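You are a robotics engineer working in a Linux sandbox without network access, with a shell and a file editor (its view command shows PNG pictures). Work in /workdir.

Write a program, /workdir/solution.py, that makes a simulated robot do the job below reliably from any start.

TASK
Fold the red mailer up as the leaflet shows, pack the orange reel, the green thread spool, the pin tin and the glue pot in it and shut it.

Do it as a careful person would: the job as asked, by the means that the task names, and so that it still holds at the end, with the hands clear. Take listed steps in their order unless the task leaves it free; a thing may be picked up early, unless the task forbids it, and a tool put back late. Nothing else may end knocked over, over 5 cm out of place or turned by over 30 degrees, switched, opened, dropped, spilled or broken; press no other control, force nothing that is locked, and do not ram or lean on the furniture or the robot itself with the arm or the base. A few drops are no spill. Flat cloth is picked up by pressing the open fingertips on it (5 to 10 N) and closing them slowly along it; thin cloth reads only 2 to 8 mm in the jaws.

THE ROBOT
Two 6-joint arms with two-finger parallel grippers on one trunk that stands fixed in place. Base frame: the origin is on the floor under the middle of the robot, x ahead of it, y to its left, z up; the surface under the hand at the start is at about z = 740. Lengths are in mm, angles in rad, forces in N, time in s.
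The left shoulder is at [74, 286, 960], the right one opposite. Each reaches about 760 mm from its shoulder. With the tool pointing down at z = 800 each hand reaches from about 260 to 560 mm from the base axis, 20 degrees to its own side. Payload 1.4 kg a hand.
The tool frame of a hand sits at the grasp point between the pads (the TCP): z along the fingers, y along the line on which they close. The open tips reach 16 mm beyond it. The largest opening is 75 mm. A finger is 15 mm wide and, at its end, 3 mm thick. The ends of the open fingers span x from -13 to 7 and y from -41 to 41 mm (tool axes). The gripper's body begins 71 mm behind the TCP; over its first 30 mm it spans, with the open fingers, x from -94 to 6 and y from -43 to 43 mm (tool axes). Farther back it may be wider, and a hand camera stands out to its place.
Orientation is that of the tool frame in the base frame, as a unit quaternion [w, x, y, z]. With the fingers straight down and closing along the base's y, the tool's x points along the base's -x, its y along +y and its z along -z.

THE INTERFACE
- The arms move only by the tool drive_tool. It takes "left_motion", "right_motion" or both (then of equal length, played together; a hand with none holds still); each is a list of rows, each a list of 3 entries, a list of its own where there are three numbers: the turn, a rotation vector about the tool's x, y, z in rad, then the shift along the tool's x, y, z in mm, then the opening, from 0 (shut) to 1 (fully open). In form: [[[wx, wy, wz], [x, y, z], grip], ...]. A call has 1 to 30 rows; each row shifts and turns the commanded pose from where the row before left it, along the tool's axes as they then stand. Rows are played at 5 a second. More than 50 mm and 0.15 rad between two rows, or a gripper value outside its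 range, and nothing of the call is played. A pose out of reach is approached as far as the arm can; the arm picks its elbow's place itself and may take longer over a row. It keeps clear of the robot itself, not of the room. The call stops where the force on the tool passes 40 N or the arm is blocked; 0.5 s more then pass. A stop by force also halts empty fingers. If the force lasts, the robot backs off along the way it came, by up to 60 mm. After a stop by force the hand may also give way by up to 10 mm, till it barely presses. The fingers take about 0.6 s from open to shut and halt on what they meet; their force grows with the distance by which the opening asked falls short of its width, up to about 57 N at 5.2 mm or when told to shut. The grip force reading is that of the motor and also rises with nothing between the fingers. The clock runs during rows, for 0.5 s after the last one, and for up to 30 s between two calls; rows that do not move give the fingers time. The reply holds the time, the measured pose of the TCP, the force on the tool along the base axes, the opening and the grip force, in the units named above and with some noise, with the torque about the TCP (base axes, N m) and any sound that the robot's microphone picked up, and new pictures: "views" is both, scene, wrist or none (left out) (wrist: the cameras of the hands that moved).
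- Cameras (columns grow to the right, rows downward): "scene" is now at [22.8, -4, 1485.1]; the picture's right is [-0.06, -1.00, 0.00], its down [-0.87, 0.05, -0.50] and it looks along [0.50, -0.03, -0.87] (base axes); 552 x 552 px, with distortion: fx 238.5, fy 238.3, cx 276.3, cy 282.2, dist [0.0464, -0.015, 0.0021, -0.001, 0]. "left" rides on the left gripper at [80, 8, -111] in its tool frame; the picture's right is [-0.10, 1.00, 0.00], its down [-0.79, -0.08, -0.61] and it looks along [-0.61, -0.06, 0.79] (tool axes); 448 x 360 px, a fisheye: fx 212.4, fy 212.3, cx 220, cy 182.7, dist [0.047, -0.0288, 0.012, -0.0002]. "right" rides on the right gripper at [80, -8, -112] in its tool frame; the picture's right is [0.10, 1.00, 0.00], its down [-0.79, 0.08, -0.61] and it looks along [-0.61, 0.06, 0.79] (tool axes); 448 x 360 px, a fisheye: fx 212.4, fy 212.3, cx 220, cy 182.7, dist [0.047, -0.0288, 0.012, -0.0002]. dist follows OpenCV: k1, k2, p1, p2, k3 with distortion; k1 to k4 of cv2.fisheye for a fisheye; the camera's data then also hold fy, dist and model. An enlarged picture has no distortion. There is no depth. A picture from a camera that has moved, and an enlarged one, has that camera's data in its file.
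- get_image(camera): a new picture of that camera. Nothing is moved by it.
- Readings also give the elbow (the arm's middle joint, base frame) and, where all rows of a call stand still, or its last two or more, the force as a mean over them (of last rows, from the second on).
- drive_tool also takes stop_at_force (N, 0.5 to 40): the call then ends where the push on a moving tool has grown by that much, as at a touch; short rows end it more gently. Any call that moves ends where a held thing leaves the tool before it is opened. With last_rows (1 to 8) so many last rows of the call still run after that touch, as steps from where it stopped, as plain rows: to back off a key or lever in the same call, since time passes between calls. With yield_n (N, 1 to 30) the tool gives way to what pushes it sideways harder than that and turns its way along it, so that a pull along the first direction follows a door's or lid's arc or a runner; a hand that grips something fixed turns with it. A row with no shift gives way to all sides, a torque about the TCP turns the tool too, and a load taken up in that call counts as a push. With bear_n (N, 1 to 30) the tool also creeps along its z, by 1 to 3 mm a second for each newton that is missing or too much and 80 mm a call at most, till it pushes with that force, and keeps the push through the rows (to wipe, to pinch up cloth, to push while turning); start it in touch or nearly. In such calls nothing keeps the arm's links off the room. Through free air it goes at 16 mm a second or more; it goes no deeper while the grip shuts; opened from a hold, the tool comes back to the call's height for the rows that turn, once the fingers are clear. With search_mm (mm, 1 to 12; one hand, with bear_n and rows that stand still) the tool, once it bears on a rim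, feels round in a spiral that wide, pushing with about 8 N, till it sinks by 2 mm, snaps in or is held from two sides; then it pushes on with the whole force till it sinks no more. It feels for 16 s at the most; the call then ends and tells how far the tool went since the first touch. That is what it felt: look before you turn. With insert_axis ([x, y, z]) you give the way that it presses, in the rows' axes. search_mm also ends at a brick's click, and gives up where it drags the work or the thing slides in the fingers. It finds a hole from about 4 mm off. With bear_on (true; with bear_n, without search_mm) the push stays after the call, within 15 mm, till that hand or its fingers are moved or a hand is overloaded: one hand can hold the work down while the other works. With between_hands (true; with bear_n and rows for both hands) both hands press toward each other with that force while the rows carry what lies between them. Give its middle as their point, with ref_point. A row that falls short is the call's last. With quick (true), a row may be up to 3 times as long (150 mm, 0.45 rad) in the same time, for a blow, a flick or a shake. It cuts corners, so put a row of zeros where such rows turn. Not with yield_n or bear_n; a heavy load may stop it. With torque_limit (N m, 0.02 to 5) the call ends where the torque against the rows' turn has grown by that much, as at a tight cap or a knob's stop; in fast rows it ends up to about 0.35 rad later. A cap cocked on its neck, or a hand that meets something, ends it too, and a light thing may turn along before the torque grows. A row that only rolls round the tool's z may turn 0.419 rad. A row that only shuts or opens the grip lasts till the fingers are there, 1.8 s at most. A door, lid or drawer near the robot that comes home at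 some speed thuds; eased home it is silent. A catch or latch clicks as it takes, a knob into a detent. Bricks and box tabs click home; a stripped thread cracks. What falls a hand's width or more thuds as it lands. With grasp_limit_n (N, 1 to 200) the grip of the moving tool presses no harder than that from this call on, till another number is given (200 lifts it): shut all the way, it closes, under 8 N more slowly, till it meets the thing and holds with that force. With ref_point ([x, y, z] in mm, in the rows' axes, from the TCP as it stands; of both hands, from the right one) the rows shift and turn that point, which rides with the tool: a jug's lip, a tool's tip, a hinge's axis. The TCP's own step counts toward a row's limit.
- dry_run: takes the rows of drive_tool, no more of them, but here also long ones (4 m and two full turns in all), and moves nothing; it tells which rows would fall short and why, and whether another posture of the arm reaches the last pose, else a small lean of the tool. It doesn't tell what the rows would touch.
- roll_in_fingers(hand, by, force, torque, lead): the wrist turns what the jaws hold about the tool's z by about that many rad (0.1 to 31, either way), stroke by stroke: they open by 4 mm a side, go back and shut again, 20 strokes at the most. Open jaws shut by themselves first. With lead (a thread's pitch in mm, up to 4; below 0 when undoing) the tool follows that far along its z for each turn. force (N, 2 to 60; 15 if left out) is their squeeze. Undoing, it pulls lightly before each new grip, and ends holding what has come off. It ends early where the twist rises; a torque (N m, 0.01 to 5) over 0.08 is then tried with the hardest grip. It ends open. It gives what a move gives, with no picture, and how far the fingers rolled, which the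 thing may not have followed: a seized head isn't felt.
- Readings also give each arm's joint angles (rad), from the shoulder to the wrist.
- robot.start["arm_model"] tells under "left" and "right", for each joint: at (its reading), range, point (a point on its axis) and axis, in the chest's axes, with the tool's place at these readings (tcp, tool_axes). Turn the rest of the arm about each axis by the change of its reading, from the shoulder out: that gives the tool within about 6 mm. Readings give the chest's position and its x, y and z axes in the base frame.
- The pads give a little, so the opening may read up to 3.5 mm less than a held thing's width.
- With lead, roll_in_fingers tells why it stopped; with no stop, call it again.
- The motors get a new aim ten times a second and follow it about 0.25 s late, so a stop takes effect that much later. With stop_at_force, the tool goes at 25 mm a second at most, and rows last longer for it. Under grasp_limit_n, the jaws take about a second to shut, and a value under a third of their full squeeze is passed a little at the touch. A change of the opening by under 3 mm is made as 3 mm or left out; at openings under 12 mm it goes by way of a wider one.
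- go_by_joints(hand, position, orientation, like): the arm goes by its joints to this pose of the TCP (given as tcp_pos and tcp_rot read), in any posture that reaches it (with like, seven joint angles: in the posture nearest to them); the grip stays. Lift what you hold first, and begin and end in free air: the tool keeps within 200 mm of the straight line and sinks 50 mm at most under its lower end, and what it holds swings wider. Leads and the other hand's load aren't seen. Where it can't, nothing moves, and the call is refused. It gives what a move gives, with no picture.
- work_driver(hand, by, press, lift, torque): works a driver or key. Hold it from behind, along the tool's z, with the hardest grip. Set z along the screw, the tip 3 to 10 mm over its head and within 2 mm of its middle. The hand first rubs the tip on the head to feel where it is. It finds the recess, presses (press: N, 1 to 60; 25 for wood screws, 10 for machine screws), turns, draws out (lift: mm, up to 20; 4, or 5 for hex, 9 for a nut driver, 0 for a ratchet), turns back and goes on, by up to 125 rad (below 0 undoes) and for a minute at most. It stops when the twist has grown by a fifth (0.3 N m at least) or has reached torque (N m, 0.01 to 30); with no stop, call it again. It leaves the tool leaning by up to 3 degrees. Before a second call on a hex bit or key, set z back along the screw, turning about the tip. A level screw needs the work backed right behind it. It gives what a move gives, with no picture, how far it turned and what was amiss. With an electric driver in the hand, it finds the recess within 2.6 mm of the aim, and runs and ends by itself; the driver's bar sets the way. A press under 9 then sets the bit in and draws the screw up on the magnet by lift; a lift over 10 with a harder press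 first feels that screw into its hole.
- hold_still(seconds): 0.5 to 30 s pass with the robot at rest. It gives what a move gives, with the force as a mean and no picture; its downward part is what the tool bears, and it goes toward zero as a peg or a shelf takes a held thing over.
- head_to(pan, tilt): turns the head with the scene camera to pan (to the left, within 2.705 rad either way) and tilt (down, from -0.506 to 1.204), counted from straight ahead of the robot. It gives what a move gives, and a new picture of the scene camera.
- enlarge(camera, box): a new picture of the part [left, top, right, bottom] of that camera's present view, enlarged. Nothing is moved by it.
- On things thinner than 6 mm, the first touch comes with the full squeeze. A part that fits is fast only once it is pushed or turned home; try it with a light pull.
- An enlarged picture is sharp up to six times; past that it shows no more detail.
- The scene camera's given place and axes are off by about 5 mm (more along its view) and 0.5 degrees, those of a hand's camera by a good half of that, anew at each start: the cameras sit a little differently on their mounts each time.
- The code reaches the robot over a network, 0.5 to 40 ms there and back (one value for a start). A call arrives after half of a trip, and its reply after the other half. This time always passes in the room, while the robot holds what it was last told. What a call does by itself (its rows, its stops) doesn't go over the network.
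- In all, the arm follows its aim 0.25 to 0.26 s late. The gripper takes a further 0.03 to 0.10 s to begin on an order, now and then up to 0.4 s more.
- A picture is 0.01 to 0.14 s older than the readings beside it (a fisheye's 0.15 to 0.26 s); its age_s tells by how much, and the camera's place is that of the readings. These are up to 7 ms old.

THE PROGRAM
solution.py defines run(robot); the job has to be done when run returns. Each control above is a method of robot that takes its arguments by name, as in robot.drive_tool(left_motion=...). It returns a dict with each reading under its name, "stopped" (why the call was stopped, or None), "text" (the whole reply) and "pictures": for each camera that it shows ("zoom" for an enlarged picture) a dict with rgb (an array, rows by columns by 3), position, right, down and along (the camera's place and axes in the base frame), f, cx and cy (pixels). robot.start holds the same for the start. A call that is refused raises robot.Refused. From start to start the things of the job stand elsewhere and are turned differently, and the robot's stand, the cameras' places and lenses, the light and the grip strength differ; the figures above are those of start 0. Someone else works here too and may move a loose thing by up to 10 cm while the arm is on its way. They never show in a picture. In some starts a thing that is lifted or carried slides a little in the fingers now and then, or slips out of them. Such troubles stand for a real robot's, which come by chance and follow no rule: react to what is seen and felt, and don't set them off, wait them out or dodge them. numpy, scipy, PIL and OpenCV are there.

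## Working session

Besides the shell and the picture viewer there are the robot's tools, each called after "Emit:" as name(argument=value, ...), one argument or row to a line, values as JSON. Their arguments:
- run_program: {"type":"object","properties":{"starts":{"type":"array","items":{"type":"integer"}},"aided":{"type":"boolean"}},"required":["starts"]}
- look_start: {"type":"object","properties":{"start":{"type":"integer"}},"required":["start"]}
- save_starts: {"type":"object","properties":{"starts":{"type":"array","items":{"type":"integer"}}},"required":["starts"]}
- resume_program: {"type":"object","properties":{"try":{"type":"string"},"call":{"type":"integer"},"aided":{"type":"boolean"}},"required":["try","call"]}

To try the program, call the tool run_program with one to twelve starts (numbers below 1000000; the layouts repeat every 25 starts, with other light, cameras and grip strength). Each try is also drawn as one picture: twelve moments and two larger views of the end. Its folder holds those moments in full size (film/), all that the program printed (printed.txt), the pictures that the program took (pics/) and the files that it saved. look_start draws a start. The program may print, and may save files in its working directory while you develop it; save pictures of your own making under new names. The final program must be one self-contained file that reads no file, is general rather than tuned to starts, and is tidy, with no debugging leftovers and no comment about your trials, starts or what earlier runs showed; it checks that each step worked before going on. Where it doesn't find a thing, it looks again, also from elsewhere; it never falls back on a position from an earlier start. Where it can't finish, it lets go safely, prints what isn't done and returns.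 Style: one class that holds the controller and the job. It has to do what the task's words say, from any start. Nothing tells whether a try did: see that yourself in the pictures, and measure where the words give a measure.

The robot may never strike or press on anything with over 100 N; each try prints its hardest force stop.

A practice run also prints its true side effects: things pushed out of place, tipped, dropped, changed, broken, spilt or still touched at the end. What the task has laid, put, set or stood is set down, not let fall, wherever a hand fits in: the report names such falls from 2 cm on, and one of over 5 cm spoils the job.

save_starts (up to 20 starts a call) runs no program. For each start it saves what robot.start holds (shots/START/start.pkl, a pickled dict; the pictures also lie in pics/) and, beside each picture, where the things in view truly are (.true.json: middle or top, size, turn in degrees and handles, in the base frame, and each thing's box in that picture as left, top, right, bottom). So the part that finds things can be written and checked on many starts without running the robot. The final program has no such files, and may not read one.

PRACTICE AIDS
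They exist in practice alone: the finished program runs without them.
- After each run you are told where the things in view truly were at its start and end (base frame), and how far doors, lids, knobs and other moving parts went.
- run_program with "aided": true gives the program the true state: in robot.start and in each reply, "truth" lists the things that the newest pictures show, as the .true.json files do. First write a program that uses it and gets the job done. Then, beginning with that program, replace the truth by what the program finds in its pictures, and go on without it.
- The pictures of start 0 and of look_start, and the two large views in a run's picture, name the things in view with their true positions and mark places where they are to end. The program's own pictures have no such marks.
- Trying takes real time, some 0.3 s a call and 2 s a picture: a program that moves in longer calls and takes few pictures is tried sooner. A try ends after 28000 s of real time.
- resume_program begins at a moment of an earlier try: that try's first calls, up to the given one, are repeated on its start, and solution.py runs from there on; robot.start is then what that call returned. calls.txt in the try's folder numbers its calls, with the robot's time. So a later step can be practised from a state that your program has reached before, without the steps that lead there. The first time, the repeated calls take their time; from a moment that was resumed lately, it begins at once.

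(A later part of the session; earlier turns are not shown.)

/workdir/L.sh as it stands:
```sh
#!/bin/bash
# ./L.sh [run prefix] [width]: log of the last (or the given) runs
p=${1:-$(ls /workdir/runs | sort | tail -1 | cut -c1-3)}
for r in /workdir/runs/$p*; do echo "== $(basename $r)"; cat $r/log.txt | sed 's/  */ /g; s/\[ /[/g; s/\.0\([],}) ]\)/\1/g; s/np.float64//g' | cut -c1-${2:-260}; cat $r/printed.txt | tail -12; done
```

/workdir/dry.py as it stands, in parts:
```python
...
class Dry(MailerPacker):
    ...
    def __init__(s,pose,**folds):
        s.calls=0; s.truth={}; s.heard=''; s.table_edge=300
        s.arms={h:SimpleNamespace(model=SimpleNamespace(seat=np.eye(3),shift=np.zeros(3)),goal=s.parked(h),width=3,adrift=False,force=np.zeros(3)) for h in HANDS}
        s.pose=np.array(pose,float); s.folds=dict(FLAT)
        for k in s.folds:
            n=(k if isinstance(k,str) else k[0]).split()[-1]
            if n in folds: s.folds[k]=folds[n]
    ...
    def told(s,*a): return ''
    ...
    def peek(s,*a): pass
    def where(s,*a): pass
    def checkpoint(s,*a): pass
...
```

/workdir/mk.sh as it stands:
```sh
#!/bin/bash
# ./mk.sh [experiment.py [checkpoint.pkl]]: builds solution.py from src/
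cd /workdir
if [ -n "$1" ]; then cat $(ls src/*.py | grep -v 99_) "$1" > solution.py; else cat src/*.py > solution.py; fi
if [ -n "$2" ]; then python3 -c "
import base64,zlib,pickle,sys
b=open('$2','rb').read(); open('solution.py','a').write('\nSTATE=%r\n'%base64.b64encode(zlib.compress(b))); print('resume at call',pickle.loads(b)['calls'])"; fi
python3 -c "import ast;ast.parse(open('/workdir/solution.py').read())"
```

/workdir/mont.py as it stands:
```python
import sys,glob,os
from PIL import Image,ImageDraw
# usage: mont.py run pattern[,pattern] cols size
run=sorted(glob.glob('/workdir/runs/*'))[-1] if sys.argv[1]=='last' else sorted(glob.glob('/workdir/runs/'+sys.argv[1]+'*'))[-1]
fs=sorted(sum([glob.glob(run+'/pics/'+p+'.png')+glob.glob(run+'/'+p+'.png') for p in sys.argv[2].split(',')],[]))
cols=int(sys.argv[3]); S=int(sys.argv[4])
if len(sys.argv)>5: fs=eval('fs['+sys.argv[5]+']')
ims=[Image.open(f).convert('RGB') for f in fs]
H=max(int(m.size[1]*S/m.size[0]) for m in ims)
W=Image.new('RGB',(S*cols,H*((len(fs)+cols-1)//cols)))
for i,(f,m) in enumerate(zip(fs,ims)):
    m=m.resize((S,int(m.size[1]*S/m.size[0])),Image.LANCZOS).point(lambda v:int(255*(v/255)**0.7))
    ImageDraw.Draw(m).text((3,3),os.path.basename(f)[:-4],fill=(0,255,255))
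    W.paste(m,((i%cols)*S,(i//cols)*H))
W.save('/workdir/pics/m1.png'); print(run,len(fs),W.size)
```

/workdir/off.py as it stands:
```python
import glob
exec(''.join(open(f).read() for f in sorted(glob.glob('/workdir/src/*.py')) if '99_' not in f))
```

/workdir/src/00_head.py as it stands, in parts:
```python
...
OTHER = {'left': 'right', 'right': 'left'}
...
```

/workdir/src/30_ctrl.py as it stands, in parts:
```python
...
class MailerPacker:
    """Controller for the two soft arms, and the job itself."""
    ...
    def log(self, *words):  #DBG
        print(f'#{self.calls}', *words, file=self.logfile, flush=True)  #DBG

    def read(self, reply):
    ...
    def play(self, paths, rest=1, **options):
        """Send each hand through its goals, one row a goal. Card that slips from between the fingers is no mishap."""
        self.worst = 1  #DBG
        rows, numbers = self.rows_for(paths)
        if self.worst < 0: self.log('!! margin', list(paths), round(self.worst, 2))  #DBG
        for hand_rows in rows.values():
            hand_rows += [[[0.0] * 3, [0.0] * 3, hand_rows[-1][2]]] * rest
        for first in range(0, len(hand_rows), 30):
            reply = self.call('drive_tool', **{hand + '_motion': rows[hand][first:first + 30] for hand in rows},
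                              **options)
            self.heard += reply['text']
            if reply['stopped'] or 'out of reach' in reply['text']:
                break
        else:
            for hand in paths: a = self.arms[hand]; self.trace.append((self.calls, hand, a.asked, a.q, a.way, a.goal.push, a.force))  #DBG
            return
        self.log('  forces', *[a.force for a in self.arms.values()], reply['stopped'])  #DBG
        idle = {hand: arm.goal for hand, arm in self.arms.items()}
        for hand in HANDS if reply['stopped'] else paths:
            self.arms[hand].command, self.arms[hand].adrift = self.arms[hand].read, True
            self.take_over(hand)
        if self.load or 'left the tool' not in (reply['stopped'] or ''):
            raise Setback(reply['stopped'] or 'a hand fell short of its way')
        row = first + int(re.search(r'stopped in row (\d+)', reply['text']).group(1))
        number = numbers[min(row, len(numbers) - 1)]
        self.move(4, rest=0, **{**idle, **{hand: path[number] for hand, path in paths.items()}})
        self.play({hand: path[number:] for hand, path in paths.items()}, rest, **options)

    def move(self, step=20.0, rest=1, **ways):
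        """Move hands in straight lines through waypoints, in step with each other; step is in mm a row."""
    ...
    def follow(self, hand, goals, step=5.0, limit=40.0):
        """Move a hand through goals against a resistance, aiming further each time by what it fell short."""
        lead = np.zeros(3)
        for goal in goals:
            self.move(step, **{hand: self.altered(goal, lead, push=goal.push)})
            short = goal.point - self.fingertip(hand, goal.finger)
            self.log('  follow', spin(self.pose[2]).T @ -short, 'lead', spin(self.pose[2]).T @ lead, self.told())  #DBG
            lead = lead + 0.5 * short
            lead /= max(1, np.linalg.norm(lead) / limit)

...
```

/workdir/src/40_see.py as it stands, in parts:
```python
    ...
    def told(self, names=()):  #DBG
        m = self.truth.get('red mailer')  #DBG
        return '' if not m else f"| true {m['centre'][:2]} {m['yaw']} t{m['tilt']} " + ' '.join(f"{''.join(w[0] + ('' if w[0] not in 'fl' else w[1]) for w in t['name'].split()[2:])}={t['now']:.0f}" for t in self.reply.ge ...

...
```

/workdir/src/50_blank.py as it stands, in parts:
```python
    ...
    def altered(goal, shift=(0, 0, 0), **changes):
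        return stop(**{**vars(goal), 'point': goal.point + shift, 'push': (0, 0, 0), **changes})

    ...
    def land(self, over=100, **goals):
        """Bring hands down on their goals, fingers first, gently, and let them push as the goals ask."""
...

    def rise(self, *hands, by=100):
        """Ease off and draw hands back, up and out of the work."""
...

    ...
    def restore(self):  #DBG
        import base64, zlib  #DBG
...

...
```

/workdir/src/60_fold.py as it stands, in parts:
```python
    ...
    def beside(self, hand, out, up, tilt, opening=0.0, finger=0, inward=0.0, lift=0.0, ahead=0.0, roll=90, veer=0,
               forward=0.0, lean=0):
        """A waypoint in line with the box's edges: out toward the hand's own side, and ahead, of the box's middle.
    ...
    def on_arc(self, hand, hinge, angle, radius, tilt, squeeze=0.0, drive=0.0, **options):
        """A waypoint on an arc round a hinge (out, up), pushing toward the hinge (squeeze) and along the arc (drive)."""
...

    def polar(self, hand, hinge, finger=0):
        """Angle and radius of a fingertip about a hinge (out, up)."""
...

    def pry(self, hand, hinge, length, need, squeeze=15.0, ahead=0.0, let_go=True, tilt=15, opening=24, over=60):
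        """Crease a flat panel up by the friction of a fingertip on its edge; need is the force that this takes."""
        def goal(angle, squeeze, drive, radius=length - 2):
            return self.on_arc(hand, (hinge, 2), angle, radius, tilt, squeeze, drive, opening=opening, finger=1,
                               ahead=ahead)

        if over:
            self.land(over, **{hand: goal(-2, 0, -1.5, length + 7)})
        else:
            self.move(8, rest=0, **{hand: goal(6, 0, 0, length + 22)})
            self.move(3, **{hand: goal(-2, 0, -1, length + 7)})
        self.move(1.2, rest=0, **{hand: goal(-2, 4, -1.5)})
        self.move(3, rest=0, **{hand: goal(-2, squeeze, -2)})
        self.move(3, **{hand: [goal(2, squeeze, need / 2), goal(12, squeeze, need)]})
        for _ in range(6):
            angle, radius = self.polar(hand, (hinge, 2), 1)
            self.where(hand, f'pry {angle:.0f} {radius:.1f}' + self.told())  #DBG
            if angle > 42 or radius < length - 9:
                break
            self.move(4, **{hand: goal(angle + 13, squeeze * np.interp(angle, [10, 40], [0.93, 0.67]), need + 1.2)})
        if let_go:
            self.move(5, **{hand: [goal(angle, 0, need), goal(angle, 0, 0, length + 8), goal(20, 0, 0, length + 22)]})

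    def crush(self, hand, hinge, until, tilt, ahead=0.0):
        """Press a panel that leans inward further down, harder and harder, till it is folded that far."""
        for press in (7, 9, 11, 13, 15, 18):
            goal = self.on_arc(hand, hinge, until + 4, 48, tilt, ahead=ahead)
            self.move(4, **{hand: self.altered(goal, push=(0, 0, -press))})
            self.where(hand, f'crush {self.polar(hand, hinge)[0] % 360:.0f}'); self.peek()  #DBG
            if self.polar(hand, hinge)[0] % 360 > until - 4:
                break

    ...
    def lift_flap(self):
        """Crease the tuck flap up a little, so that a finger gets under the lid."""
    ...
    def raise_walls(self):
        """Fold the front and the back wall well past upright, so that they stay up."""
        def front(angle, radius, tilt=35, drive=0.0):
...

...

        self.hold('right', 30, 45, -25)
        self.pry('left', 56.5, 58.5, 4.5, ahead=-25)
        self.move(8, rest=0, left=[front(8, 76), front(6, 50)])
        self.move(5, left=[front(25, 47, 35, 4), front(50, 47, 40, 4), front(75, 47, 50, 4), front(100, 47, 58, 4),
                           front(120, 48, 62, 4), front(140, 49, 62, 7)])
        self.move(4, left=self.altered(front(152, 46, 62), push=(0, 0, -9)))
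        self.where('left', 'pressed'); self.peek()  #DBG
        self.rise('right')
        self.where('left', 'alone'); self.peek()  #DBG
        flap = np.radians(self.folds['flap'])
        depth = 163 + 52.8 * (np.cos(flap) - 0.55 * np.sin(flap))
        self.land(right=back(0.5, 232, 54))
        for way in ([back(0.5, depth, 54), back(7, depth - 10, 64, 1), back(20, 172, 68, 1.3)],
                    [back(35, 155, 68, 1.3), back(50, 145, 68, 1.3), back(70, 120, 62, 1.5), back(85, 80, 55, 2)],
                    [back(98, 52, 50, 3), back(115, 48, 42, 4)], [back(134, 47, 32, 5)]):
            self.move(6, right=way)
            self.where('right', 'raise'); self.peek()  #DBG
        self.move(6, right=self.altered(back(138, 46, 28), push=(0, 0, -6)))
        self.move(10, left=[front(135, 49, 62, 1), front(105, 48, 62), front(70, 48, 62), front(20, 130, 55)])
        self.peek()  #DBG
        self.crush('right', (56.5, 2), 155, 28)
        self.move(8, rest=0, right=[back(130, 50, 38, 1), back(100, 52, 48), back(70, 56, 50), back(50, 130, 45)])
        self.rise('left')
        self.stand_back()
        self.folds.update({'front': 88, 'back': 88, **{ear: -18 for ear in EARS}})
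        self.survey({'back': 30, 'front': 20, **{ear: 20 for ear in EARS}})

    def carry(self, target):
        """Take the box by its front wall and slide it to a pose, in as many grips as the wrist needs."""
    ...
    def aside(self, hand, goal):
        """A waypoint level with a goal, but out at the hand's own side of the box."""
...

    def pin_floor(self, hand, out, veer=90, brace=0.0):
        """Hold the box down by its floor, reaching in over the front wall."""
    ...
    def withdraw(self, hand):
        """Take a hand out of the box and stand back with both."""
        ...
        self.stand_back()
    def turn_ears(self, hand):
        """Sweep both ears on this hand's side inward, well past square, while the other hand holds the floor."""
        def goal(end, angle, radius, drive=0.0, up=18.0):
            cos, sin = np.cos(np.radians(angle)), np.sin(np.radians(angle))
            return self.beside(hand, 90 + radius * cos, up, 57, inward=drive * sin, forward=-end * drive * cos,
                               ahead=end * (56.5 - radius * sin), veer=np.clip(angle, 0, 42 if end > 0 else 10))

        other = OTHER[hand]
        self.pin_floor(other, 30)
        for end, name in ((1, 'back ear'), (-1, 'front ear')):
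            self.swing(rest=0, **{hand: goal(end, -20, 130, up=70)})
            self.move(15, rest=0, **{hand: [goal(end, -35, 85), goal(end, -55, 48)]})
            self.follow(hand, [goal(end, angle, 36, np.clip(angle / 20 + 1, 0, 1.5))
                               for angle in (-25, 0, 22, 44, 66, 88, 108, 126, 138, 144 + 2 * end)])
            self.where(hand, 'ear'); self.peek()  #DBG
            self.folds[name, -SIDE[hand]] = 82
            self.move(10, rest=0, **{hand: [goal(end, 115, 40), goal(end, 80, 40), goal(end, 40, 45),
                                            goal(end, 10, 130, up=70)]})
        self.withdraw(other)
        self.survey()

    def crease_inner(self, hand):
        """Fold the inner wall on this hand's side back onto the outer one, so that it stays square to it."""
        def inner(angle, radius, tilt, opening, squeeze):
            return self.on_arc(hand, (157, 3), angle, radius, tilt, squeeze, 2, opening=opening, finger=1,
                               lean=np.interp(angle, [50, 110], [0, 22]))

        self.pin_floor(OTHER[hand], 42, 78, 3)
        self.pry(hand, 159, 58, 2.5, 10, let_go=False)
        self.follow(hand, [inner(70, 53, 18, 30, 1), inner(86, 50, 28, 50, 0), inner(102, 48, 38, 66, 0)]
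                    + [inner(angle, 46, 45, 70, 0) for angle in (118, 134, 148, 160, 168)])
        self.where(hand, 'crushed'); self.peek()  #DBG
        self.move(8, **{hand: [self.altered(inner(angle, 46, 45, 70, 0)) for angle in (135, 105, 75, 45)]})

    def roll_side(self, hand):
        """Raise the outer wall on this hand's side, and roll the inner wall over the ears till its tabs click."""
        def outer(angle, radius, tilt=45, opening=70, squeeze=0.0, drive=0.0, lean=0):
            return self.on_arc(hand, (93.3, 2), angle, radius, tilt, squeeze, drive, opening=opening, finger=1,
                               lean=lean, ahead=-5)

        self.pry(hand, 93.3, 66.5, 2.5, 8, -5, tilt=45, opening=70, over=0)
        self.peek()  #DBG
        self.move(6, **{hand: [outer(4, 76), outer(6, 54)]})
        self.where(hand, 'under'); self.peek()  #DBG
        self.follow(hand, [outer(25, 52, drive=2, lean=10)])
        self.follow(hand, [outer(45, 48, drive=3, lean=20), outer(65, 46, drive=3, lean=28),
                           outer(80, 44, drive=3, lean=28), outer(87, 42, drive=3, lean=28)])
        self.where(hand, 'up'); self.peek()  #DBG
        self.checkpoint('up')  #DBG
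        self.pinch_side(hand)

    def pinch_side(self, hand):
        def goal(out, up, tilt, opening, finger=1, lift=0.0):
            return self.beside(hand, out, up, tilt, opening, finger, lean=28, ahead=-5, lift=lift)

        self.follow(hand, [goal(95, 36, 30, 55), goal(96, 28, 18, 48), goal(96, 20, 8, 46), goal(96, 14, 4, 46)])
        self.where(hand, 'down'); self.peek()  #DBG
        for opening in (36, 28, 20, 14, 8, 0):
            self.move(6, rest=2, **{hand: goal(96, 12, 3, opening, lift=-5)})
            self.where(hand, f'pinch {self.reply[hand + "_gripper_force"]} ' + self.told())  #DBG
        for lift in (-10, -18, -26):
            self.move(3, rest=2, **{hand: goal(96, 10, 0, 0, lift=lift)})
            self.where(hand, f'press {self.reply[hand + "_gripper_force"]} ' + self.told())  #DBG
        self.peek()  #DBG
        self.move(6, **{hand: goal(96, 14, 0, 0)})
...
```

```bash
cd /workdir && python3 mont.py 032 '*_zoom' 4 400 '1:9'
```

```text
/workdir/runs/032_start24 8 (1600, 800)
```

View /workdir/pics/m1.png

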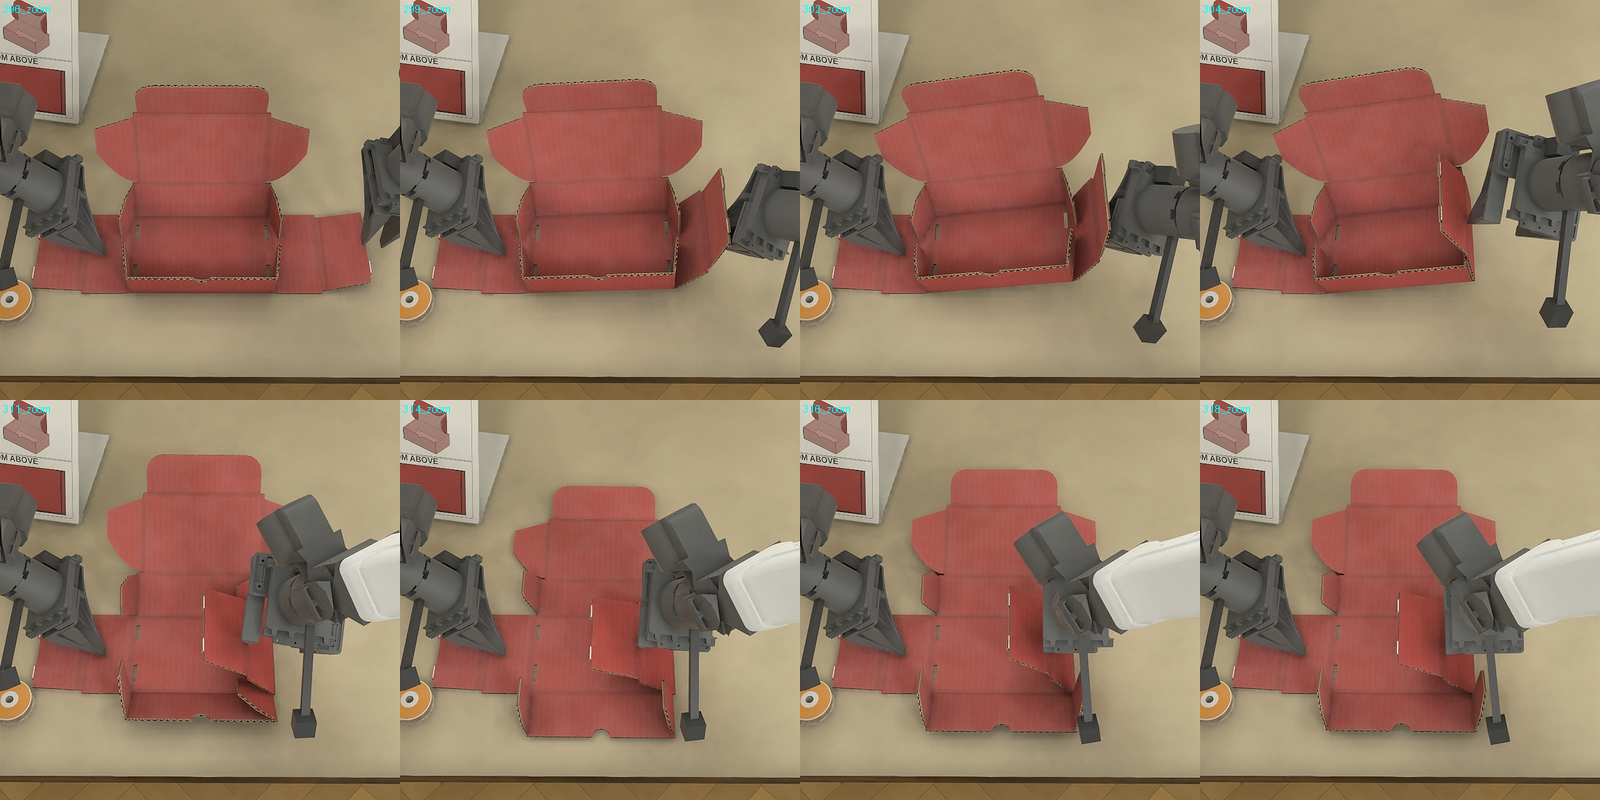

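```bash
cd /workdir && cp src/60_fold.py dev/60_fold_precrease.py && python3 - <<'E'
s=open('src/60_fold.py').read()
a=s.index("    def crease_inner(")
s=s[:a]+'''    def roll_side(self, hand):
        """Raise the side on this hand's side, and roll its inner wall over the ears till its tabs click."""
        def goal(out, up, tilt, opening, finger):
            return self.beside(hand, out, up, tilt, opening, finger, lean=28, ahead=-5)

        def arc(height, angle, radius, opening=0, drive=1.0):
            return self.on_arc(hand, (93.3, height), angle, radius, 45, 0, drive, opening=opening, finger=-1, lean=28,
                               ahead=-5)

        self.pin_floor(OTHER[hand], 46, 78, 3)
        self.pry(hand, 159, 58, 2.5, 10, until=30)
        self.peek()  #DBG
        self.move(10, rest=0, **{hand: [arc(2, 10, 150, drive=0), arc(2, 2, 140, drive=0)]})
        self.move(6, **{hand: [arc(2, 3, 112, drive=0), arc(2, 18, 104), arc(2, 38, 102), arc(2, 58, 102),
                               arc(2, 78, 102, 30), arc(2, 92, 102, 66)]})
        self.where(hand, 'up'); self.peek()  #DBG
        self.follow(hand, [arc(60, angle, radius, 66, 3) for angle, radius in
                           ((108, 41), (125, 42), (143, 43), (161, 44), (178, 45))])
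        self.where(hand, 'over'); self.peek()  #DBG
        for tilt, opening in ((32, 56), (22, 46), (14, 34), (7, 22), (2, 14), (2, 0)):
            self.move(4, rest=2, **{hand: goal(95, 17, tilt, opening, 1)})
            self.where(hand, f'pinch {self.reply[hand + "_gripper_force"]} ' + self.told())  #DBG
        self.peek()  #DBG
        self.move(6, **{hand: goal(90, 17, 2, 30, 0)})
        self.where(hand, 'opened'); self.peek()  #DBG
        self.rise(hand, by=70)
        self.move(rest=0, **{hand: self.aside(hand, self.arms[hand].goal)})
        self.withdraw(OTHER[hand])
        self.peek()  #DBG
'''
a=s.index("    def pry("); b=s.index("    def crush(")
s=s[:a]+'''    def pry(self, hand, hinge, length, need, squeeze=15.0, ahead=0.0, until=42):
        """Crease a flat panel up by the friction of a fingertip on its edge; need is the force that this takes."""
        def goal(angle, squeeze, drive, radius=length - 2):
            return self.on_arc(hand, (hinge, 2), angle, radius, 15, squeeze, drive, opening=24, finger=1, ahead=ahead)

        self.land(60, **{hand: goal(-2, 0, -1.5, length + 7)})
        self.move(1.2, rest=0, **{hand: goal(-2, 4, -1.5)})
        self.move(3, rest=0, **{hand: goal(-2, squeeze, -2)})
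        self.move(3, **{hand: [goal(2, squeeze, need / 2), goal(12, squeeze, need)]})
        for _ in range(6):
            angle, radius = self.polar(hand, (hinge, 2), 1)
            self.where(hand, f'pry {angle:.0f} {radius:.1f}' + self.told())  #DBG
            if angle > until or radius < length - 9:
                break
            self.move(4, **{hand: goal(angle + 13, squeeze * np.interp(angle, [10, 40], [0.93, 0.67]), need + 1.2)})
        self.move(5, **{hand: [goal(angle, 0, need), goal(angle, 0, 0, length + 8), goal(20, 0, 0, length + 22)]})

'''+s[b:]
open('src/60_fold.py','w').write(s)
s=open('src/40_see.py').read()
s=s.replace("""if 'now' in t and abs(t['now']) > 1.5)""","""if 'now' in t and abs(t['now']) > 1.5 and not any(w in t['name'] for w in getattr(self, 'mute', ())))""")
open('src/40_see.py','w').write(s)
E
cat > ex/p1.py <<'E'

def run(robot):
    j=MailerPacker(robot); j.restore(); j.mute=('left',)
    try:
        j.roll_side('right'); j.checkpoint('side1')
    except Setback as e: j.peek()
E
./mk.sh ex/p1.py runs/030_start24/ck_ears.pkl; cat > t.py <<'E'
exec(open('dry.py').read())
j=Dry([410,0,-90],front=82,back=76,flap=21,ear=82); j.skip=('floor',*[(n,s) for n in ('outer','top','inner') for s in (1,-1)]); j.limit=5
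j.roll_side('right')
E
python3 t.py
```

```text
resume at call 237
pin_floor 952 move  {l.finger/front ear-: 5}
pin_floor 953 move  {l.finger/front ear-: 5}Traceback (most recent call last):
  File "/workdir/t.py", line 3, in <module>
    j.roll_side('right')
    ~~~~~~~~~~~^^^^^^^^^
  File "<string>", line 1005, in roll_side
AttributeError: 'Dry' object has no attribute 'reply'
```

Emit:
resume_program(
  try="030_start24",
  call=237,
  aided=true,
)

```text
start 24: the program ran to its end; ended at 552 s after 52 calls; force stops 0; side effects: none; picture: runs/041_start24/film.png
truly, at the start (base frame, mm): red mailer middle [441.0, -41.0, 741.0], turned -75.0 degrees; orange reel middle [335.0, 239.0, 748.0], turned -17.0 degrees; red mailer inside top [445.0, -40.0, 743.0], turned -75.0 degrees; green thread spool middle [521.0, 208.0, 753.0], turned -32.0 degrees; pin tin middle [342.0, -353.0, 748.0], turned -68.0 degrees; glue pot middle [505.0, -315.0, 753.0], turned -179.0 degrees; red mailer left inner wall middle [391.0, 140.0, 741.0], turned to 0.0 degrees (shut 90.0, open 0.0); leaflet middle [750.0, 379.0, 873.0], turned -99.0 degrees; red mailer right front ear middle [390.0, -174.0, 741.0], turned to -0.0 degrees (shut 90.0, open 0.0); red mailer left wall top middle [400.0, 109.0, 741.0], turned to 0.0 degrees (shut 90.0, open 0.0); red mailer right inner wall middle [491.0, -223.0, 741.0], turned to 0.0 degrees (shut 90.0, open 0.0)
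truly, at the end (base frame, mm): red mailer middle [411.0, 1.0, 741.0], turned -89.0 degrees; orange reel middle [335.0, 239.0, 748.0], turned -17.0 degrees; red mailer inside top [415.0, 1.0, 743.0], turned -89.0 degrees; green thread spool middle [502.0, 219.0, 753.0], turned -61.0 degrees; pin tin middle [342.0, -353.0, 748.0], turned -68.0 degrees; glue pot middle [502.0, -283.0, 753.0], turned -178.0 degrees; red mailer left inner wall middle [409.0, 189.0, 742.0], turned to -0.0 degrees (shut 90.0, open 0.0); red mailer left wall top middle [409.0, 157.0, 742.0], turned to 0.2 degrees (shut 90.0, open 0.0); red mailer right wall top middle [412.0, -130.0, 791.0], turned to 30.3 degrees (shut 90.0, open 0.0)
truly, parts that move: red mailer left inner wall turns from 90 (shut) to 0 (open) degrees: 0 at the start, 0 to 0 on the way, -0 at the end; red mailer right front ear turns from 90 (shut) to 0 (open) degrees: -0 at the start, -0 to 99 on the way, 81.7 at the end; red mailer left wall top turns from 90 (shut) to 0 (open) degrees: 0 at the start, 0 to 0.2 on the way, 0.2 at the end; red mailer right inner wall turns from 90 (shut) to 0 (open) degrees: 0 at the start, 0 to 122 on the way, 72.1 at the end; red mailer right wall top turns from 90 (shut) to 0 (open) degrees: 0.1 at the start, -0.5 to 60.2 on the way, 30.3 at the end; red mailer left front ear turns from 90 (shut) to 0 (open) degrees: 81.1 at the start, 81 to 81.1 on the way, 81 at the end; red mailer left outer wall turns from 90 (shut) to 0 (open) degrees: 0.3 at the start, 0.2 to 0.3 on the way, 0.2 at the end; red mailer left back ear turns from 90 (shut) to 0 (open) degrees: 72.6 at the start, 72.5 to 72.6 on the way, 72.5 at the end
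```

```bash
cd /workdir && ./L.sh "" 220; python3 mont.py last '*_zoom' 4 400 -7:
```

```text
== 041_start24
#242 hold l [-48.4 -0. 0.5] e [-2.4 -10. -2.5] F [-1.9 -2.9 27.9] w 0 dq [2 -128 -65 -138 120 -7]
#243 survey [409. 0.2 -89.9] {} 172 0.93 | true [409, 1] -90 t0 frw=82 bw=74 rfre=82
#249 pry 16 55.0| true [409, 1] -90 t0 riw=8 rwt=8 frw=82 bw=74 rfre=82 r [212. -1.1 17. ] e [-1.8 -1.1 3.3] F [11. 1. -1.5] w 25.0
#250 pry 35 54.9| true [409, 1] -90 t0 riw=18 rwt=15 frw=82 bw=74 rfre=82 r [204.2 -0.8 33.1] e [-3.9 -0.8 4.1] F [10.4 -0.5 -1.2] w 24.6
#252 | true [409, 1] -90 t0 riw=4 frw=82 bw=74
#255 up r [87.5 -6.4 106.6] e [-2.3 -1.4 2.6] F [2.9 0.7 4.4] w 65.6
#256 | true [410, 1] -89 t0 riw=15 rwt=10 row=86 rfre=89 frw=82 bw=74 rbe=88
#257 follow [-4.6 -4. 2.5] lead [0. 0. 0.] | true [410, 1] -89 t0 rwt=13 riw=18 rfre=90 row=90 frw=82 rbe=91 bw=74
#258 follow [-1.3 -3.6 1.4] lead [2.3 2. -1.2] | true [410, 1] -89 t0 rwt=19 riw=24 row=91 rfre=97 rbe=93 frw=82 bw=74
#259 follow [-1.5 -3.1 -1.8] lead [3. 3.8 -1.9] | true [410, 1] -89 t0 rwt=38 riw=26 rfre=99 row=91 rbe=96 frw=82 bw=74
#260 follow [0.3 -1.9 -4. ] lead [3.7 5.4 -1. ] | true [410, 1] -89 t0 rwt=58 rfre=97 row=91 riw=26 rbe=100 frw=82 bw=74
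#261 follow [3.8 -1.5 -2.3] lead [3.6 6.3 1. ] | true [410, 1] -89 t0 rwt=60 row=91 rfre=98 riw=40 rbe=100 frw=82 bw=74
#261 over r [52.1 -6.5 59.3] e [0.2 -7.9 -3.2] F [3.2 -5.1 6.5] w 65.8
#262 | true [410, 1] -89 t0 rwt=60 row=91 rfre=98 riw=40 rbe=100 frw=82 bw=74
#263 pinch 1 | true [410, 1] -89 t0 row=90 riw=68 rfre=90 rwt=52 rbe=96 frw=82 bw=74 r [95.5 -4. 16.8] e [0.5 1. -0.2] F [2.8 -1. -4.6] w 54.7
#264 pinch 1.2 | true [410, 1] -89 t0 riw=86 row=90 rfre=90 rwt=47 rbe=93 frw=82 bw=74 r [94.6 -3.1 19.5] e [-0.4 1.9 2.5] F [1.8 -2.1 -1.8] w 45.9
#265 !! stopped in row 6 (right hand): the held thing left the tool; the commanded pose is now the measured one
#265 forces [-0.9 0.8 4.9] [-0.8 -1.1 2.4] stopped in row 6 (right hand): the held thing left the tool; the commanded pose is now the measured one
#267 pinch 3.5 | true [410, 1] -89 t0 riw=107 row=89 rfre=89 rwt=40 rbe=89 frw=82 bw=76 r [94.4 -3.6 23. ] e [-0.6 1.4 6. ] F [5.7 -6.9 7.6] w 32.3
#268 !! stopped in row 6 (right hand): the held thing left the tool; the commanded pose is now the measured one
#268 forces [-1.8 2.3 6.3] [-3.1 0. 3.8] stopped in row 6 (right hand): the held thing left the tool; the commanded pose is now the measured one
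#270 !! stopped in row 3 (right hand): the held thing left the tool; the commanded pose is now the measured one
#270 forces [-1.6 2.8 5.6] [-1.1 0. 0.8] stopped in row 3 (right hand): the held thing left the tool; the commanded pose is now the measured one
#272 pinch 1.5 | true [411, 1] -89 t0 riw=119 row=90 rfre=90 rwt=45 rbe=90 frw=82 bw=80 r [94.8 -1. 22.2] e [-0.2 4. 5.2] F [0.1 -0.4 5.9] w 21.0
#273 !! stopped in row 5 (right hand): the held thing left the tool; the commanded pose is now the measured one
#273 forces [-1.6 1.1 6.1] [-0.4 -0.4 1. ] stopped in row 5 (right hand): the held thing left the tool; the commanded pose is now the measured one
#275 pinch 1.7 | true [411, 1] -89 t0 riw=120 row=90 rfre=90 rwt=53 rbe=90 frw=82 bw=81 r [93.8 -0.3 21.4] e [-1.2 4.7 4.4] F [4. -5.1 4.7] w 13.3
#276 pinch 36.6 | true [411, 1] -89 t0 riw=122 row=90 rfre=90 rwt=57 rbe=90 frw=82 bw=81 r [94.6 -1.1 20.4] e [-0.4 3.9 3.4] F [-6.3 5.6 -2.1] w 8.5
#277 | true [411, 1] -89 t0 riw=122 row=90 rfre=90 rwt=57 rbe=90 frw=82 bw=81
#278 opened r [86.9 0.5 21.4] e [-3.1 5.5 4.4] F [3.6 -4.8 2.5] w 30.6
#279 | true [411, 1] -89 t0 row=90 riw=113 rfre=89 rwt=49 rbe=89 frw=82 bw=81
#289 | true [411, 1] -89 t0 rwt=30
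#289 == checkpoint side1
/workdir/runs/041_start24 7 (1600, 800)
```

```bash
cd /workdir && python3 - <<'E'
s=open('src/60_fold.py').read()
s=s.replace("""        self.rise('right')
        self.where('left', 'alone'); self.peek()  #DBG
""","""        self.rise('right')
        self.crush('left', (56.5, 2), 169, 54, -25)
        self.move(4, left=self.altered(front(156, 46, 62), push=(0, 0, -8)))
        self.where('left', 'alone'); self.peek()  #DBG
""")
s=s.replace("self.crush('right', (56.5, 2), 155, 28)","self.crush('right', (56.5, 2), 169, 28)")
s=s.replace("""            self.where(hand, f'crush {self.polar(hand, hinge)[0] % 360:.0f}'); self.peek()  #DBG""","""            self.where(hand, f'crush {self.polar(hand, hinge)[0] % 360:.0f}' + self.told())  #DBG""")
s=s.replace("""            self.where('right', 'raise'); self.peek()  #DBG\n""","")
s=s.replace("""            self.log('  follow'""","""            if getattr(self, 'verbose', 0): self.log('  follow'""")
open('src/60_fold.py','w').write(s)
s=open('src/30_ctrl.py').read()
s=s.replace("""            self.log('  follow'""","""            if getattr(self, 'verbose', 0): self.log('  follow'""")
s=s.replace("""        self.log('  forces', *[a.force for a in self.arms.values()], reply['stopped'])  #DBG\n""","")
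open('src/30_ctrl.py','w').write(s)
E
sed -i 's/s.calls=0; s.truth={}/s.reply={h+"_gripper_force":0 for h in HANDS}; s.calls=0; s.truth={}/' dry.py
cat > ex/p1.py <<'E'

def run(robot):
    j=MailerPacker(robot); j.restore()
    try:
        j.lift_flap(); j.checkpoint('flap'); j.raise_walls(); j.checkpoint('back'); j.carry(np.array([410,0,-90.])); j.checkpoint('A')
        j.turn_ears('right'); j.turn_ears('left'); j.checkpoint('ears'); j.mute=('left',); j.verbose=1
        j.roll_side('right'); j.checkpoint('side1')
    except Setback as e: j.peek()
E
./mk.sh ex/p1.py runs/017_start24/ck_B.pkl
```

```text
resume at call 73
```

Emit:
resume_program(
  try="017_start24",
  call=73,
  aided=true,
)

```text
start 24: the program ran to its end; ended at 552 s after 212 calls; force stops 0; side effects: none; picture: runs/042_start24/film.png
truly, at the start (base frame, mm): red mailer middle [441.0, -41.0, 741.0], turned -75.0 degrees; orange reel middle [335.0, 239.0, 748.0], turned -17.0 degrees; red mailer inside top [445.0, -40.0, 743.0], turned -75.0 degrees; green thread spool middle [521.0, 208.0, 753.0], turned -32.0 degrees; pin tin middle [342.0, -353.0, 748.0], turned -68.0 degrees; glue pot middle [505.0, -315.0, 753.0], turned -179.0 degrees; red mailer left inner wall middle [391.0, 140.0, 741.0], turned to 0.0 degrees (shut 90.0, open 0.0); leaflet middle [750.0, 379.0, 873.0], turned -99.0 degrees; red mailer right front ear middle [390.0, -174.0, 741.0], turned to -0.0 degrees (shut 90.0, open 0.0); red mailer left wall top middle [400.0, 109.0, 741.0], turned to 0.0 degrees (shut 90.0, open 0.0); red mailer right inner wall middle [491.0, -223.0, 741.0], turned to 0.0 degrees (shut 90.0, open 0.0)
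truly, at the end (base frame, mm): red mailer middle [407.0, 3.0, 741.0], turned -91.0 degrees; orange reel middle [335.0, 239.0, 748.0], turned -17.0 degrees; red mailer inside top [411.0, 3.0, 743.0], turned -91.0 degrees; green thread spool middle [518.0, 218.0, 753.0], turned -46.0 degrees; pin tin middle [342.0, -353.0, 748.0], turned -68.0 degrees; glue pot middle [503.0, -289.0, 753.0], turned -179.0 degrees; red mailer left inner wall middle [409.0, 191.0, 742.0], turned to -0.1 degrees (shut 90.0, open 0.0); red mailer left wall top middle [409.0, 159.0, 742.0], turned to 0.1 degrees (shut 90.0, open 0.0); red mailer right wall top middle [406.0, -127.0, 791.0], turned to 48.8 degrees (shut 90.0, open 0.0)
truly, parts that move: red mailer left inner wall turns from 90 (shut) to 0 (open) degrees: 0 at the start, -0.1 to 0 on the way, -0.1 at the end; red mailer right front ear turns from 90 (shut) to 0 (open) degrees: -0 at the start, -42.8 to 156.1 on the way, 82 at the end; red mailer left wall top turns from 90 (shut) to 0 (open) degrees: 0 at the start, 0 to 0.1 on the way, 0.1 at the end; red mailer right inner wall turns from 90 (shut) to 0 (open) degrees: 0 at the start, -0.1 to 114.7 on the way, 64.6 at the end; red mailer tuck flap turns from 90 (shut) to 0 (open) degrees: 0 at the start, 0 to 58.2 on the way, 28.7 at the end; red mailer right lid wing turns from 90 (shut) to 0 (open) degrees: 0.4 at the start, 0.1 to 0.5 on the way, 0.1 at the end; red mailer back wall turns from 90 (shut) to 0 (open) degrees: -0 at the start, -0 to 161.8 on the way, 82.2 at the end; red mailer lid turns from 90 (shut) to 0 (open) degrees: -0 at the start, -11.5 to 13.3 on the way, -0.2 at the end
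```

```bash
cd /workdir && ./L.sh "" 200
```

```text
== 042_start24
#83 pry 10 50.1| true [392, 26] -176 t0 tfl=11 r [3.5 274.6 10.6] e [3.5 -0.3 -1.9] F [0.7 16.2 -3.8] w 25.4
#84 pry 18 50.2| true [392, 26] -176 t0 tfl=19 r [4. 273. 17.4] e [4. 1. -4.4] F [1. 16.4 -4.4] w 25.3
#85 pry 29 50.6| true [392, 26] -176 t0 tfl=29 r [2.9 269.4 26.5] e [2.9 0.6 -1.6] F [-0.2 15.3 -1.9] w 25.1
#86 pry 42 50.5| true [392, 26] -176 t0 tfl=42 r [2.6 263. 35.5] e [2.6 0. -0.5] F [-0.1 13. 1.4] w 25.0
#87 pry 57 51.0| true [392, 26] -176 t0 tfl=58 r [2.4 253. 44.8] e [2.4 -1.6 1.4] F [-0.9 9.3 2. ] w 24.6
#92 survey [391.8 25.7 -176. ] {'flap': 25} 238 0.99 | true [392, 26] -176 t0 tfl=28
#92 == checkpoint flap
#102 pry 14 54.0| true [392, 26] -176 t0 frw=12 l [25.5 -109. 14.8] e [0.5 2.8 1. ] F [-0.1 -15.6 -5. ] w 25.1
#103 pry 27 55.1| true [392, 26] -176 t0 frw=25 l [24.6 -105.4 27.3] e [-0.4 1.6 -0.1] F [0.4 -14.3 -4.2] w 25.0
#104 pry 43 55.8| true [392, 26] -176 t0 frw=40 l [24.9 -97.3 40.1] e [-0.1 2.3 1.5] F [0.3 -12.7 0.2] w 24.8
#108 pressed l [26.1 -22. 27.6] e [1.1 -6.2 4. ] F [4.8 -6.7 16.6] w 0.0
#109 | true [392, 26] -176 t0 frw=146 rfre=-24 lefre=-24
#112 crush 154| true [395, 14] -176 t0 frw=148 rfre=-28 lefre=-28 l [22.6 -7.7 25.7] e [-2.4 1.2 17.8] F [2.5 -3.5 8.5] w 0 dq [-19 -38 2 -45 -168 43]
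#113 crush 155| true [395, 14] -176 t0 frw=149 rfre=-29 lefre=-29 l [22.7 -8.1 25.1] e [-2.3 0.8 17.2] F [2. -4.3 11.4] w 0 dq [-19 -50 -2 -52 -192 48]
#114 crush 155| true [395, 14] -176 t0 frw=149 rfre=-30 lefre=-30 l [23.1 -7.9 24.3] e [-1.9 1. 16.4] F [1.3 -3.4 12.3] w 0 dq [-17 -61 -7 -60 -215 55]
#115 crush 156| true [395, 14] -176 t0 frw=150 rfre=-33 lefre=-33 l [23.3 -7.8 23.3] e [-1.7 1.1 15.5] F [1.2 -2.4 14.1] w 0 dq [-15 -72 -12 -68 -236 63]
#116 crush 157| true [395, 14] -176 t0 frw=151 rfre=-37 lefre=-37 l [23.1 -7.5 22.7] e [-1.9 1.4 14.9] F [0.5 -2.2 16.9] w 0 dq [-13 -83 -18 -75 -258 67]
#117 crush 160| true [395, 14] -176 t0 frw=153 rfre=-42 lefre=-42 l [23.7 -7.8 20.2] e [-1.3 1.1 12.3] F [2.8 -1.5 20.3] w 0 dq [-10 -98 -25 -85 -287 77]
#118 alone l [23.4 -16.1 19.4] e [-1.6 -1.6 -1.3] F [-0.2 1.6 9.9] w 0.0
#119 | true [395, 14] -176 t0 frw=151 rfre=-43 lefre=-43
#119 !! margin ['right'] -0.07
#120 !! margin ['right'] -0.0
#130 | true [396, 18] -174 t0 bw=140 li=6 frw=90 tfl=21 rbe=-9 lebe=-9
#131 crush 144| true [396, 18] -174 t0 bw=148 li=7 frw=90 tfl=21 rbe=-23 lebe=-23 r [-0.5 14.5 32.7] e [-0.5 5.6 24.8] F [8.2 9.6 19.6] w 0 dq [-27 -105 -20 89 -115 -3]
#132 crush 146| true [396, 18] -174 t0 bw=150 li=3 frw=90 tfl=21 rbe=-30 lebe=-30 r [-0.4 13.3 30.9] e [-0.4 4.4 23. ] F [3.6 7.4 20.1] w 0 dq [-25 -109 -27 81 -133 6]
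#133 crush 148| true [396, 18] -174 t0 bw=151 frw=90 tfl=21 rbe=-36 lebe=-36 r [-0.6 13.2 29.2] e [-0.6 4.4 21.4] F [5.9 6.8 21.4] w 0 dq [-25 -115 -33 73 -152 10]
#134 crush 150| true [396, 18] -174 t0 bw=153 li=-4 frw=90 tfl=21 rbe=-45 lebe=-45 r [-0.5 12.8 27.1] e [-0.5 3.9 19.2] F [2.8 5.4 21.6] w 0 dq [-24 -119 -40 65 -170 17]
#135 crush 155| true [396, 19] -174 t0 bw=158 li=-7 frw=80 tfl=22 rbe=-59 lebe=-59 r [-0.2 11.3 22.7] e [-0.2 2.5 14.8] F [4.7 4.7 20.3] w 0 dq [-20 -117 -50 54 -187 21]
#136 crush 160| true [396, 19] -174 t0 bw=162 li=-12 frw=75 tfl=22 rbe=-74 lebe=-74 r [-0.4 10.1 18.7] e [-0.4 1.2 10.8] F [3. 4.7 22.3] w 0 dq [-17 -122 -59 37 -213 27]
#141 survey [394.7 16.9 -175.3] {'back': 96, 'front': 77, ('front ear', 1): -19, ('front ear', -1): -27, ('back ear', 1): -2, ('back ear', -1): -31} 327 0.71 | true [395, 18] -174 t0 
#141 == checkpoint back
#144 gripped l [5.3 -61.1 50.5] e [5.3 -4.6 20.5] F [-3.5 -0. 13.7] w 2.1 dq [-6 -60 -36 104 17 -20]
#145 | true [394, 18] -174 t0 frw=86 rfre=-21 bw=94 lefre=-20 tfl=22
#150 survey [427.4 -5.2 -111.7] {'back': 91} 261 0.89 | true [427, -5] -112 t0 lefre=-20
#154 gripped l [4.3 -59.2 28.7] e [4.3 -2.7 -1.3] F [0.9 1.8 4.8] w 2.1
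#155 | true [425, -4] -111 t0 frw=90 rfre=-21 bw=86 lefre=-20 rbe=-36 lebe=-36
#160 survey [408.3 3.2 -90.1] {'back': 88} 219 0.78 | true [407, 4] -90 t0 lefre=-20
#160 == checkpoint A
#165 hold l [-34.1 2. 2.6] e [-4.1 -8. -0.4] F [1.3 -1. 25.1] w 0 dq [11 -133 -72 -136 100 3]
#166 survey [408.3 3.7 -90. ] {} 194 0.83 | true [407, 4] -90 t0 frw=88 bw=86 lefre=-20 lebe=-36 rfre=-21
#178 ear r [61.6 41.7 20.8] e [-2. 11.3 8.3] F [2.1 -3.3 4.1] w 0 dq [-5 -20 10 -24 -16 -10]
#179 | true [408, 4] -90 t0 rbe=-37 frw=88 bw=86 lefre=-20 rfre=-21 lebe=-36
#192 ear r [60.3 -38. 17.2] e [-1. -3.4 -0.9] F [0.7 5.1 -5.3] w 0.0
#193 | true [408, 4] -90 t0 rfre=156 bw=86 frw=83 lefre=-20 lebe=-36 rbe=-37
#199 survey [408.2 3.9 -90.2] {} 225 0.78 | true [407, 4] -90 t0 lefre=-20
#204 hold r [31.6 7.2 2. ] e [1.6 -2.8 -1. ] F [-2.6 0.4 25.5] w 0.0
#205 survey [408.1 3.7 -90.2] {} 195 0.79 | true [407, 4] -90 t0 bw=86 frw=83 rfre=82 rbe=-37 lebe=-36
#217 ear l [-61.9 38.8 17.8] e [1.3 5.6 8.4] F [-3.3 -2.3 4.3] w 0 dq [-5 -33 24 30 -24 -19]
#218 | true [408, 5] -90 t0 lebe=-37 bw=86 frw=83 rfre=82 lefre=-20 rbe=-37
#231 ear l [-61.4 -34.5 17.3] e [1.1 -4. 1.9] F [-1. 6.1 -4.8] w 0.0
#232 | true [408, 4] -90 t0 lefre=152 bw=86 frw=83 rfre=82 rbe=-36 lebe=-37
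#238 survey [407.5 3.1 -90. ] {} 237 0.87 | true [407, 4] -90 t0 
#238 == checkpoint ears
#243 hold l [-45.9 0.7 2.8] e [0.1 -9.3 -0.2] F [-2.1 -0.9 25.8] w 0 dq [3 -133 -64 -143 114 -5]
#244 survey [407.7 2.9 -90. ] {} 209 0.87 | true [407, 3] -90 t0 frw=83 bw=86 rfre=82
#250 pry 14 54.9| true [407, 3] -90 t0 riw=7 rwt=7 frw=83 bw=86 rfre=82 r [212.2 0.1 15.3] e [-1.6 0.1 1.7] F [11.6 -1.1 -2.9] w 25.0
#251 pry 30 54.5| true [407, 3] -90 t0 riw=15 rwt=14 frw=83 bw=86 rfre=82 r [206.2 -0.7 29.2] e [-2.7 -0.7 1.7] F [9.1 -0.2 -1.8] w 24.6
#252 pry 44 55.6| true [407, 3] -90 t0 riw=28 rwt=15 frw=83 bw=86 rfre=82 r [198.9 -0.7 40.7] e [-1.1 -0.7 0.6] F [8.1 0.1 0.5] w 24.5
#254 | true [407, 3] -90 t0 riw=10 frw=83 bw=86
#257 up r [89. -2.1 105.3] e [-0.7 2.9 1.4] F [3.2 0.8 3.5] w 65.6
#258 | true [408, 3] -90 t0 riw=23 rwt=10 row=83 rfre=88 frw=83 bw=86
#259 follow [-1.9 2.3 3.1] lead [0. 0. 0.] | true [408, 3] -90 t0 rwt=12 riw=26 row=87 rfre=89 frw=83 bw=84
#260 follow [-1.8 2.6 2.2] lead [1. -1.2 -1.6] | true [408, 3] -90 t0 rwt=18 riw=30 row=89 rfre=89 frw=83 bw=83
#261 follow [0.5 2.4 0. ] lead [1.9 -2.5 -2.7] | true [408, 3] -90 t0 rwt=34 riw=31 row=89 rfre=89 frw=83 bw=83
#262 follow [2.2 1.2 -3.7] lead [1.6 -3.7 -2.7] | true [408, 3] -90 t0 rwt=58 row=88 riw=31 rfre=89 frw=83 bw=83 rbe=-56
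#263 follow [2.6 -1.3 -5.9] lead [0.5 -4.3 -0.8] | true [408, 3] -90 t0 row=88 rwt=77 rfre=89 riw=30 frw=83 bw=83 rbe=-56
#263 over r [51. -6.3 55.7] e [2.1 3. -5.1] F [3.3 -3.9 4.8] w 65.8
#264 | true [408, 3] -90 t0 row=88 rwt=77 rfre=89 riw=30 frw=83 bw=83 rbe=-56
#265 pinch 0.8 | true [408, 3] -90 t0 row=87 riw=36 rfre=89 rwt=84 frw=84 bw=83 rbe=-53 r [96.6 -4.4 14.5] e [1.6 0.6 -2.5] F [3. -1.3 0.3] w 56.2
#266 pinch 1.3 | true [408, 3] -90 t0 riw=51 row=88 rfre=89 rwt=84 frw=84 bw=83 rbe=-53 r [95.5 -3.6 16.6] e [0.5 1.4 -0.4] F [2.2 -0.3 -2.9] w 45.6
#267 pinch 2.2 | true [408, 3] -90 t0 riw=67 row=88 rfre=89 rwt=84 frw=84 bw=82 rbe=-53 r [94.7 -2.9 17.9] e [-0.3 2.1 0.9] F [4.3 -4.6 2.3] w 32.5
#268 pinch 3.6 | true [408, 3] -90 t0 riw=81 row=89 rfre=89 rwt=85 frw=84 bw=82 rbe=-53 r [94.9 -2.4 18.3] e [-0.1 2.6 1.3] F [4.3 -5.3 2.1] w 20.5
#269 !! stopped in row 5 (right hand): the held thing left the tool; the commanded pose is now the measured one
#271 pinch 0.1 | true [408, 3] -90 t0 riw=108 row=90 rfre=89 rwt=70 frw=84 bw=83 rbe=-56 r [95.9 -3.9 15.8] e [0.9 1.1 -1.2] F [0.3 1.9 -4.1] w 14.1
#272 pinch 49.1 | true [408, 2] -90 t0 row=90 riw=115 rfre=90 rwt=65 frw=84 bw=83 rbe=-59 r [95.8 -5.2 15.8] e [0.8 -0.2 -1.2] F [-7.1 5.9 -0.5] w 8.6
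#273 | true [408, 2] -90 t0 row=90 riw=115 rfre=90 rwt=65 frw=84 bw=83 rbe=-59
#274 opened r [87.1 -4.3 17.9] e [-2.9 0.7 0.9] F [3.9 -3.7 1.6] w 29.6
#275 | true [408, 2] -90 t0 row=89 riw=98 rfre=89 rwt=65 frw=84 bw=83 rbe=-59
#285 | true [407, 3] -91 t0 rwt=49
#285 == checkpoint side1
```

```bash
cd /workdir && python3 - <<'E'
s=open('src/60_fold.py').read()
s=s.replace("""[goal(end, -35, 85), goal(end, -55, 48)]""","""[goal(end, -45, 90), goal(end, -75, 52)]""")
s=s.replace("for angle in (-25, 0, 22,","for angle in (-45, -22, 0, 22,")
s=s.replace("self.pry(hand, 159, 58, 2.5, 10, until=30)","self.pry(hand, 159, 58, 2.5, 10, until=25)")
a=s.index("        for tilt, opening in ((32, 56)"); b=s.index("        self.rise(hand, by=70)")
s=s[:a]+'''        self.checkpoint('over')  #DBG
        self.seat_side(hand)

    def seat_side(self, hand):
        def goal(out, up, tilt, opening, finger, lift=0):
            return self.beside(hand, out, up, tilt, opening, finger, lean=28, ahead=-5, lift=lift)

        for tilt, opening in ((32, 56), (22, 46), (14, 34), (8, 24), (5, 17), (5, 13)):
            self.move(4, rest=2, **{hand: goal(95, 17, tilt, opening, 1)})
            self.where(hand, f'pinch {self.reply[hand + "_gripper_force"]} ' + self.told())  #DBG
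        self.move(3, rest=2, **{hand: goal(95, 10, 5, 13, 1, -8)})
        self.where(hand, f'drag {self.reply[hand + "_gripper_force"]} ' + self.told())  #DBG
        for opening in (17, 22, 30):
            self.move(4, rest=2, **{hand: goal(95, 12, 5, opening, 1)})
            self.where(hand, f'open {self.reply[hand + "_gripper_force"]} ' + self.told())  #DBG
        self.move(4, **{hand: goal(102, 17, 5, 30, 1)})
        self.where(hand, 'opened'); self.peek()  #DBG
        self.checkpoint('caught')  #DBG
'''+s[b:]
open('src/60_fold.py','w').write(s)
E
cat > ex/p1.py <<'E'

def run(robot):
    j=MailerPacker(robot); j.restore()
    try:
        j.turn_ears('right'); j.turn_ears('left'); j.checkpoint('ears'); j.mute=('left',); j.verbose=1
        j.roll_side('right'); j.checkpoint('side1')
    except Setback as e: j.peek()
E
./mk.sh ex/p1.py runs/042_start24/ck_A.pkl; cat > t.py <<'E'
exec(open('dry.py').read())
j=Dry([410,0,-90],front=86,back=86,flap=21,ear=-36); j.skip=('floor',*[(n,s) for n in ('outer','top','inner','front ear','back ear') for s in (1,-1)]); j.limit=8
j.turn_ears('right')
E
python3 t.py
```

```text
resume at call 160
turn_ears 979 move  {r.body/wing+: 8}
```

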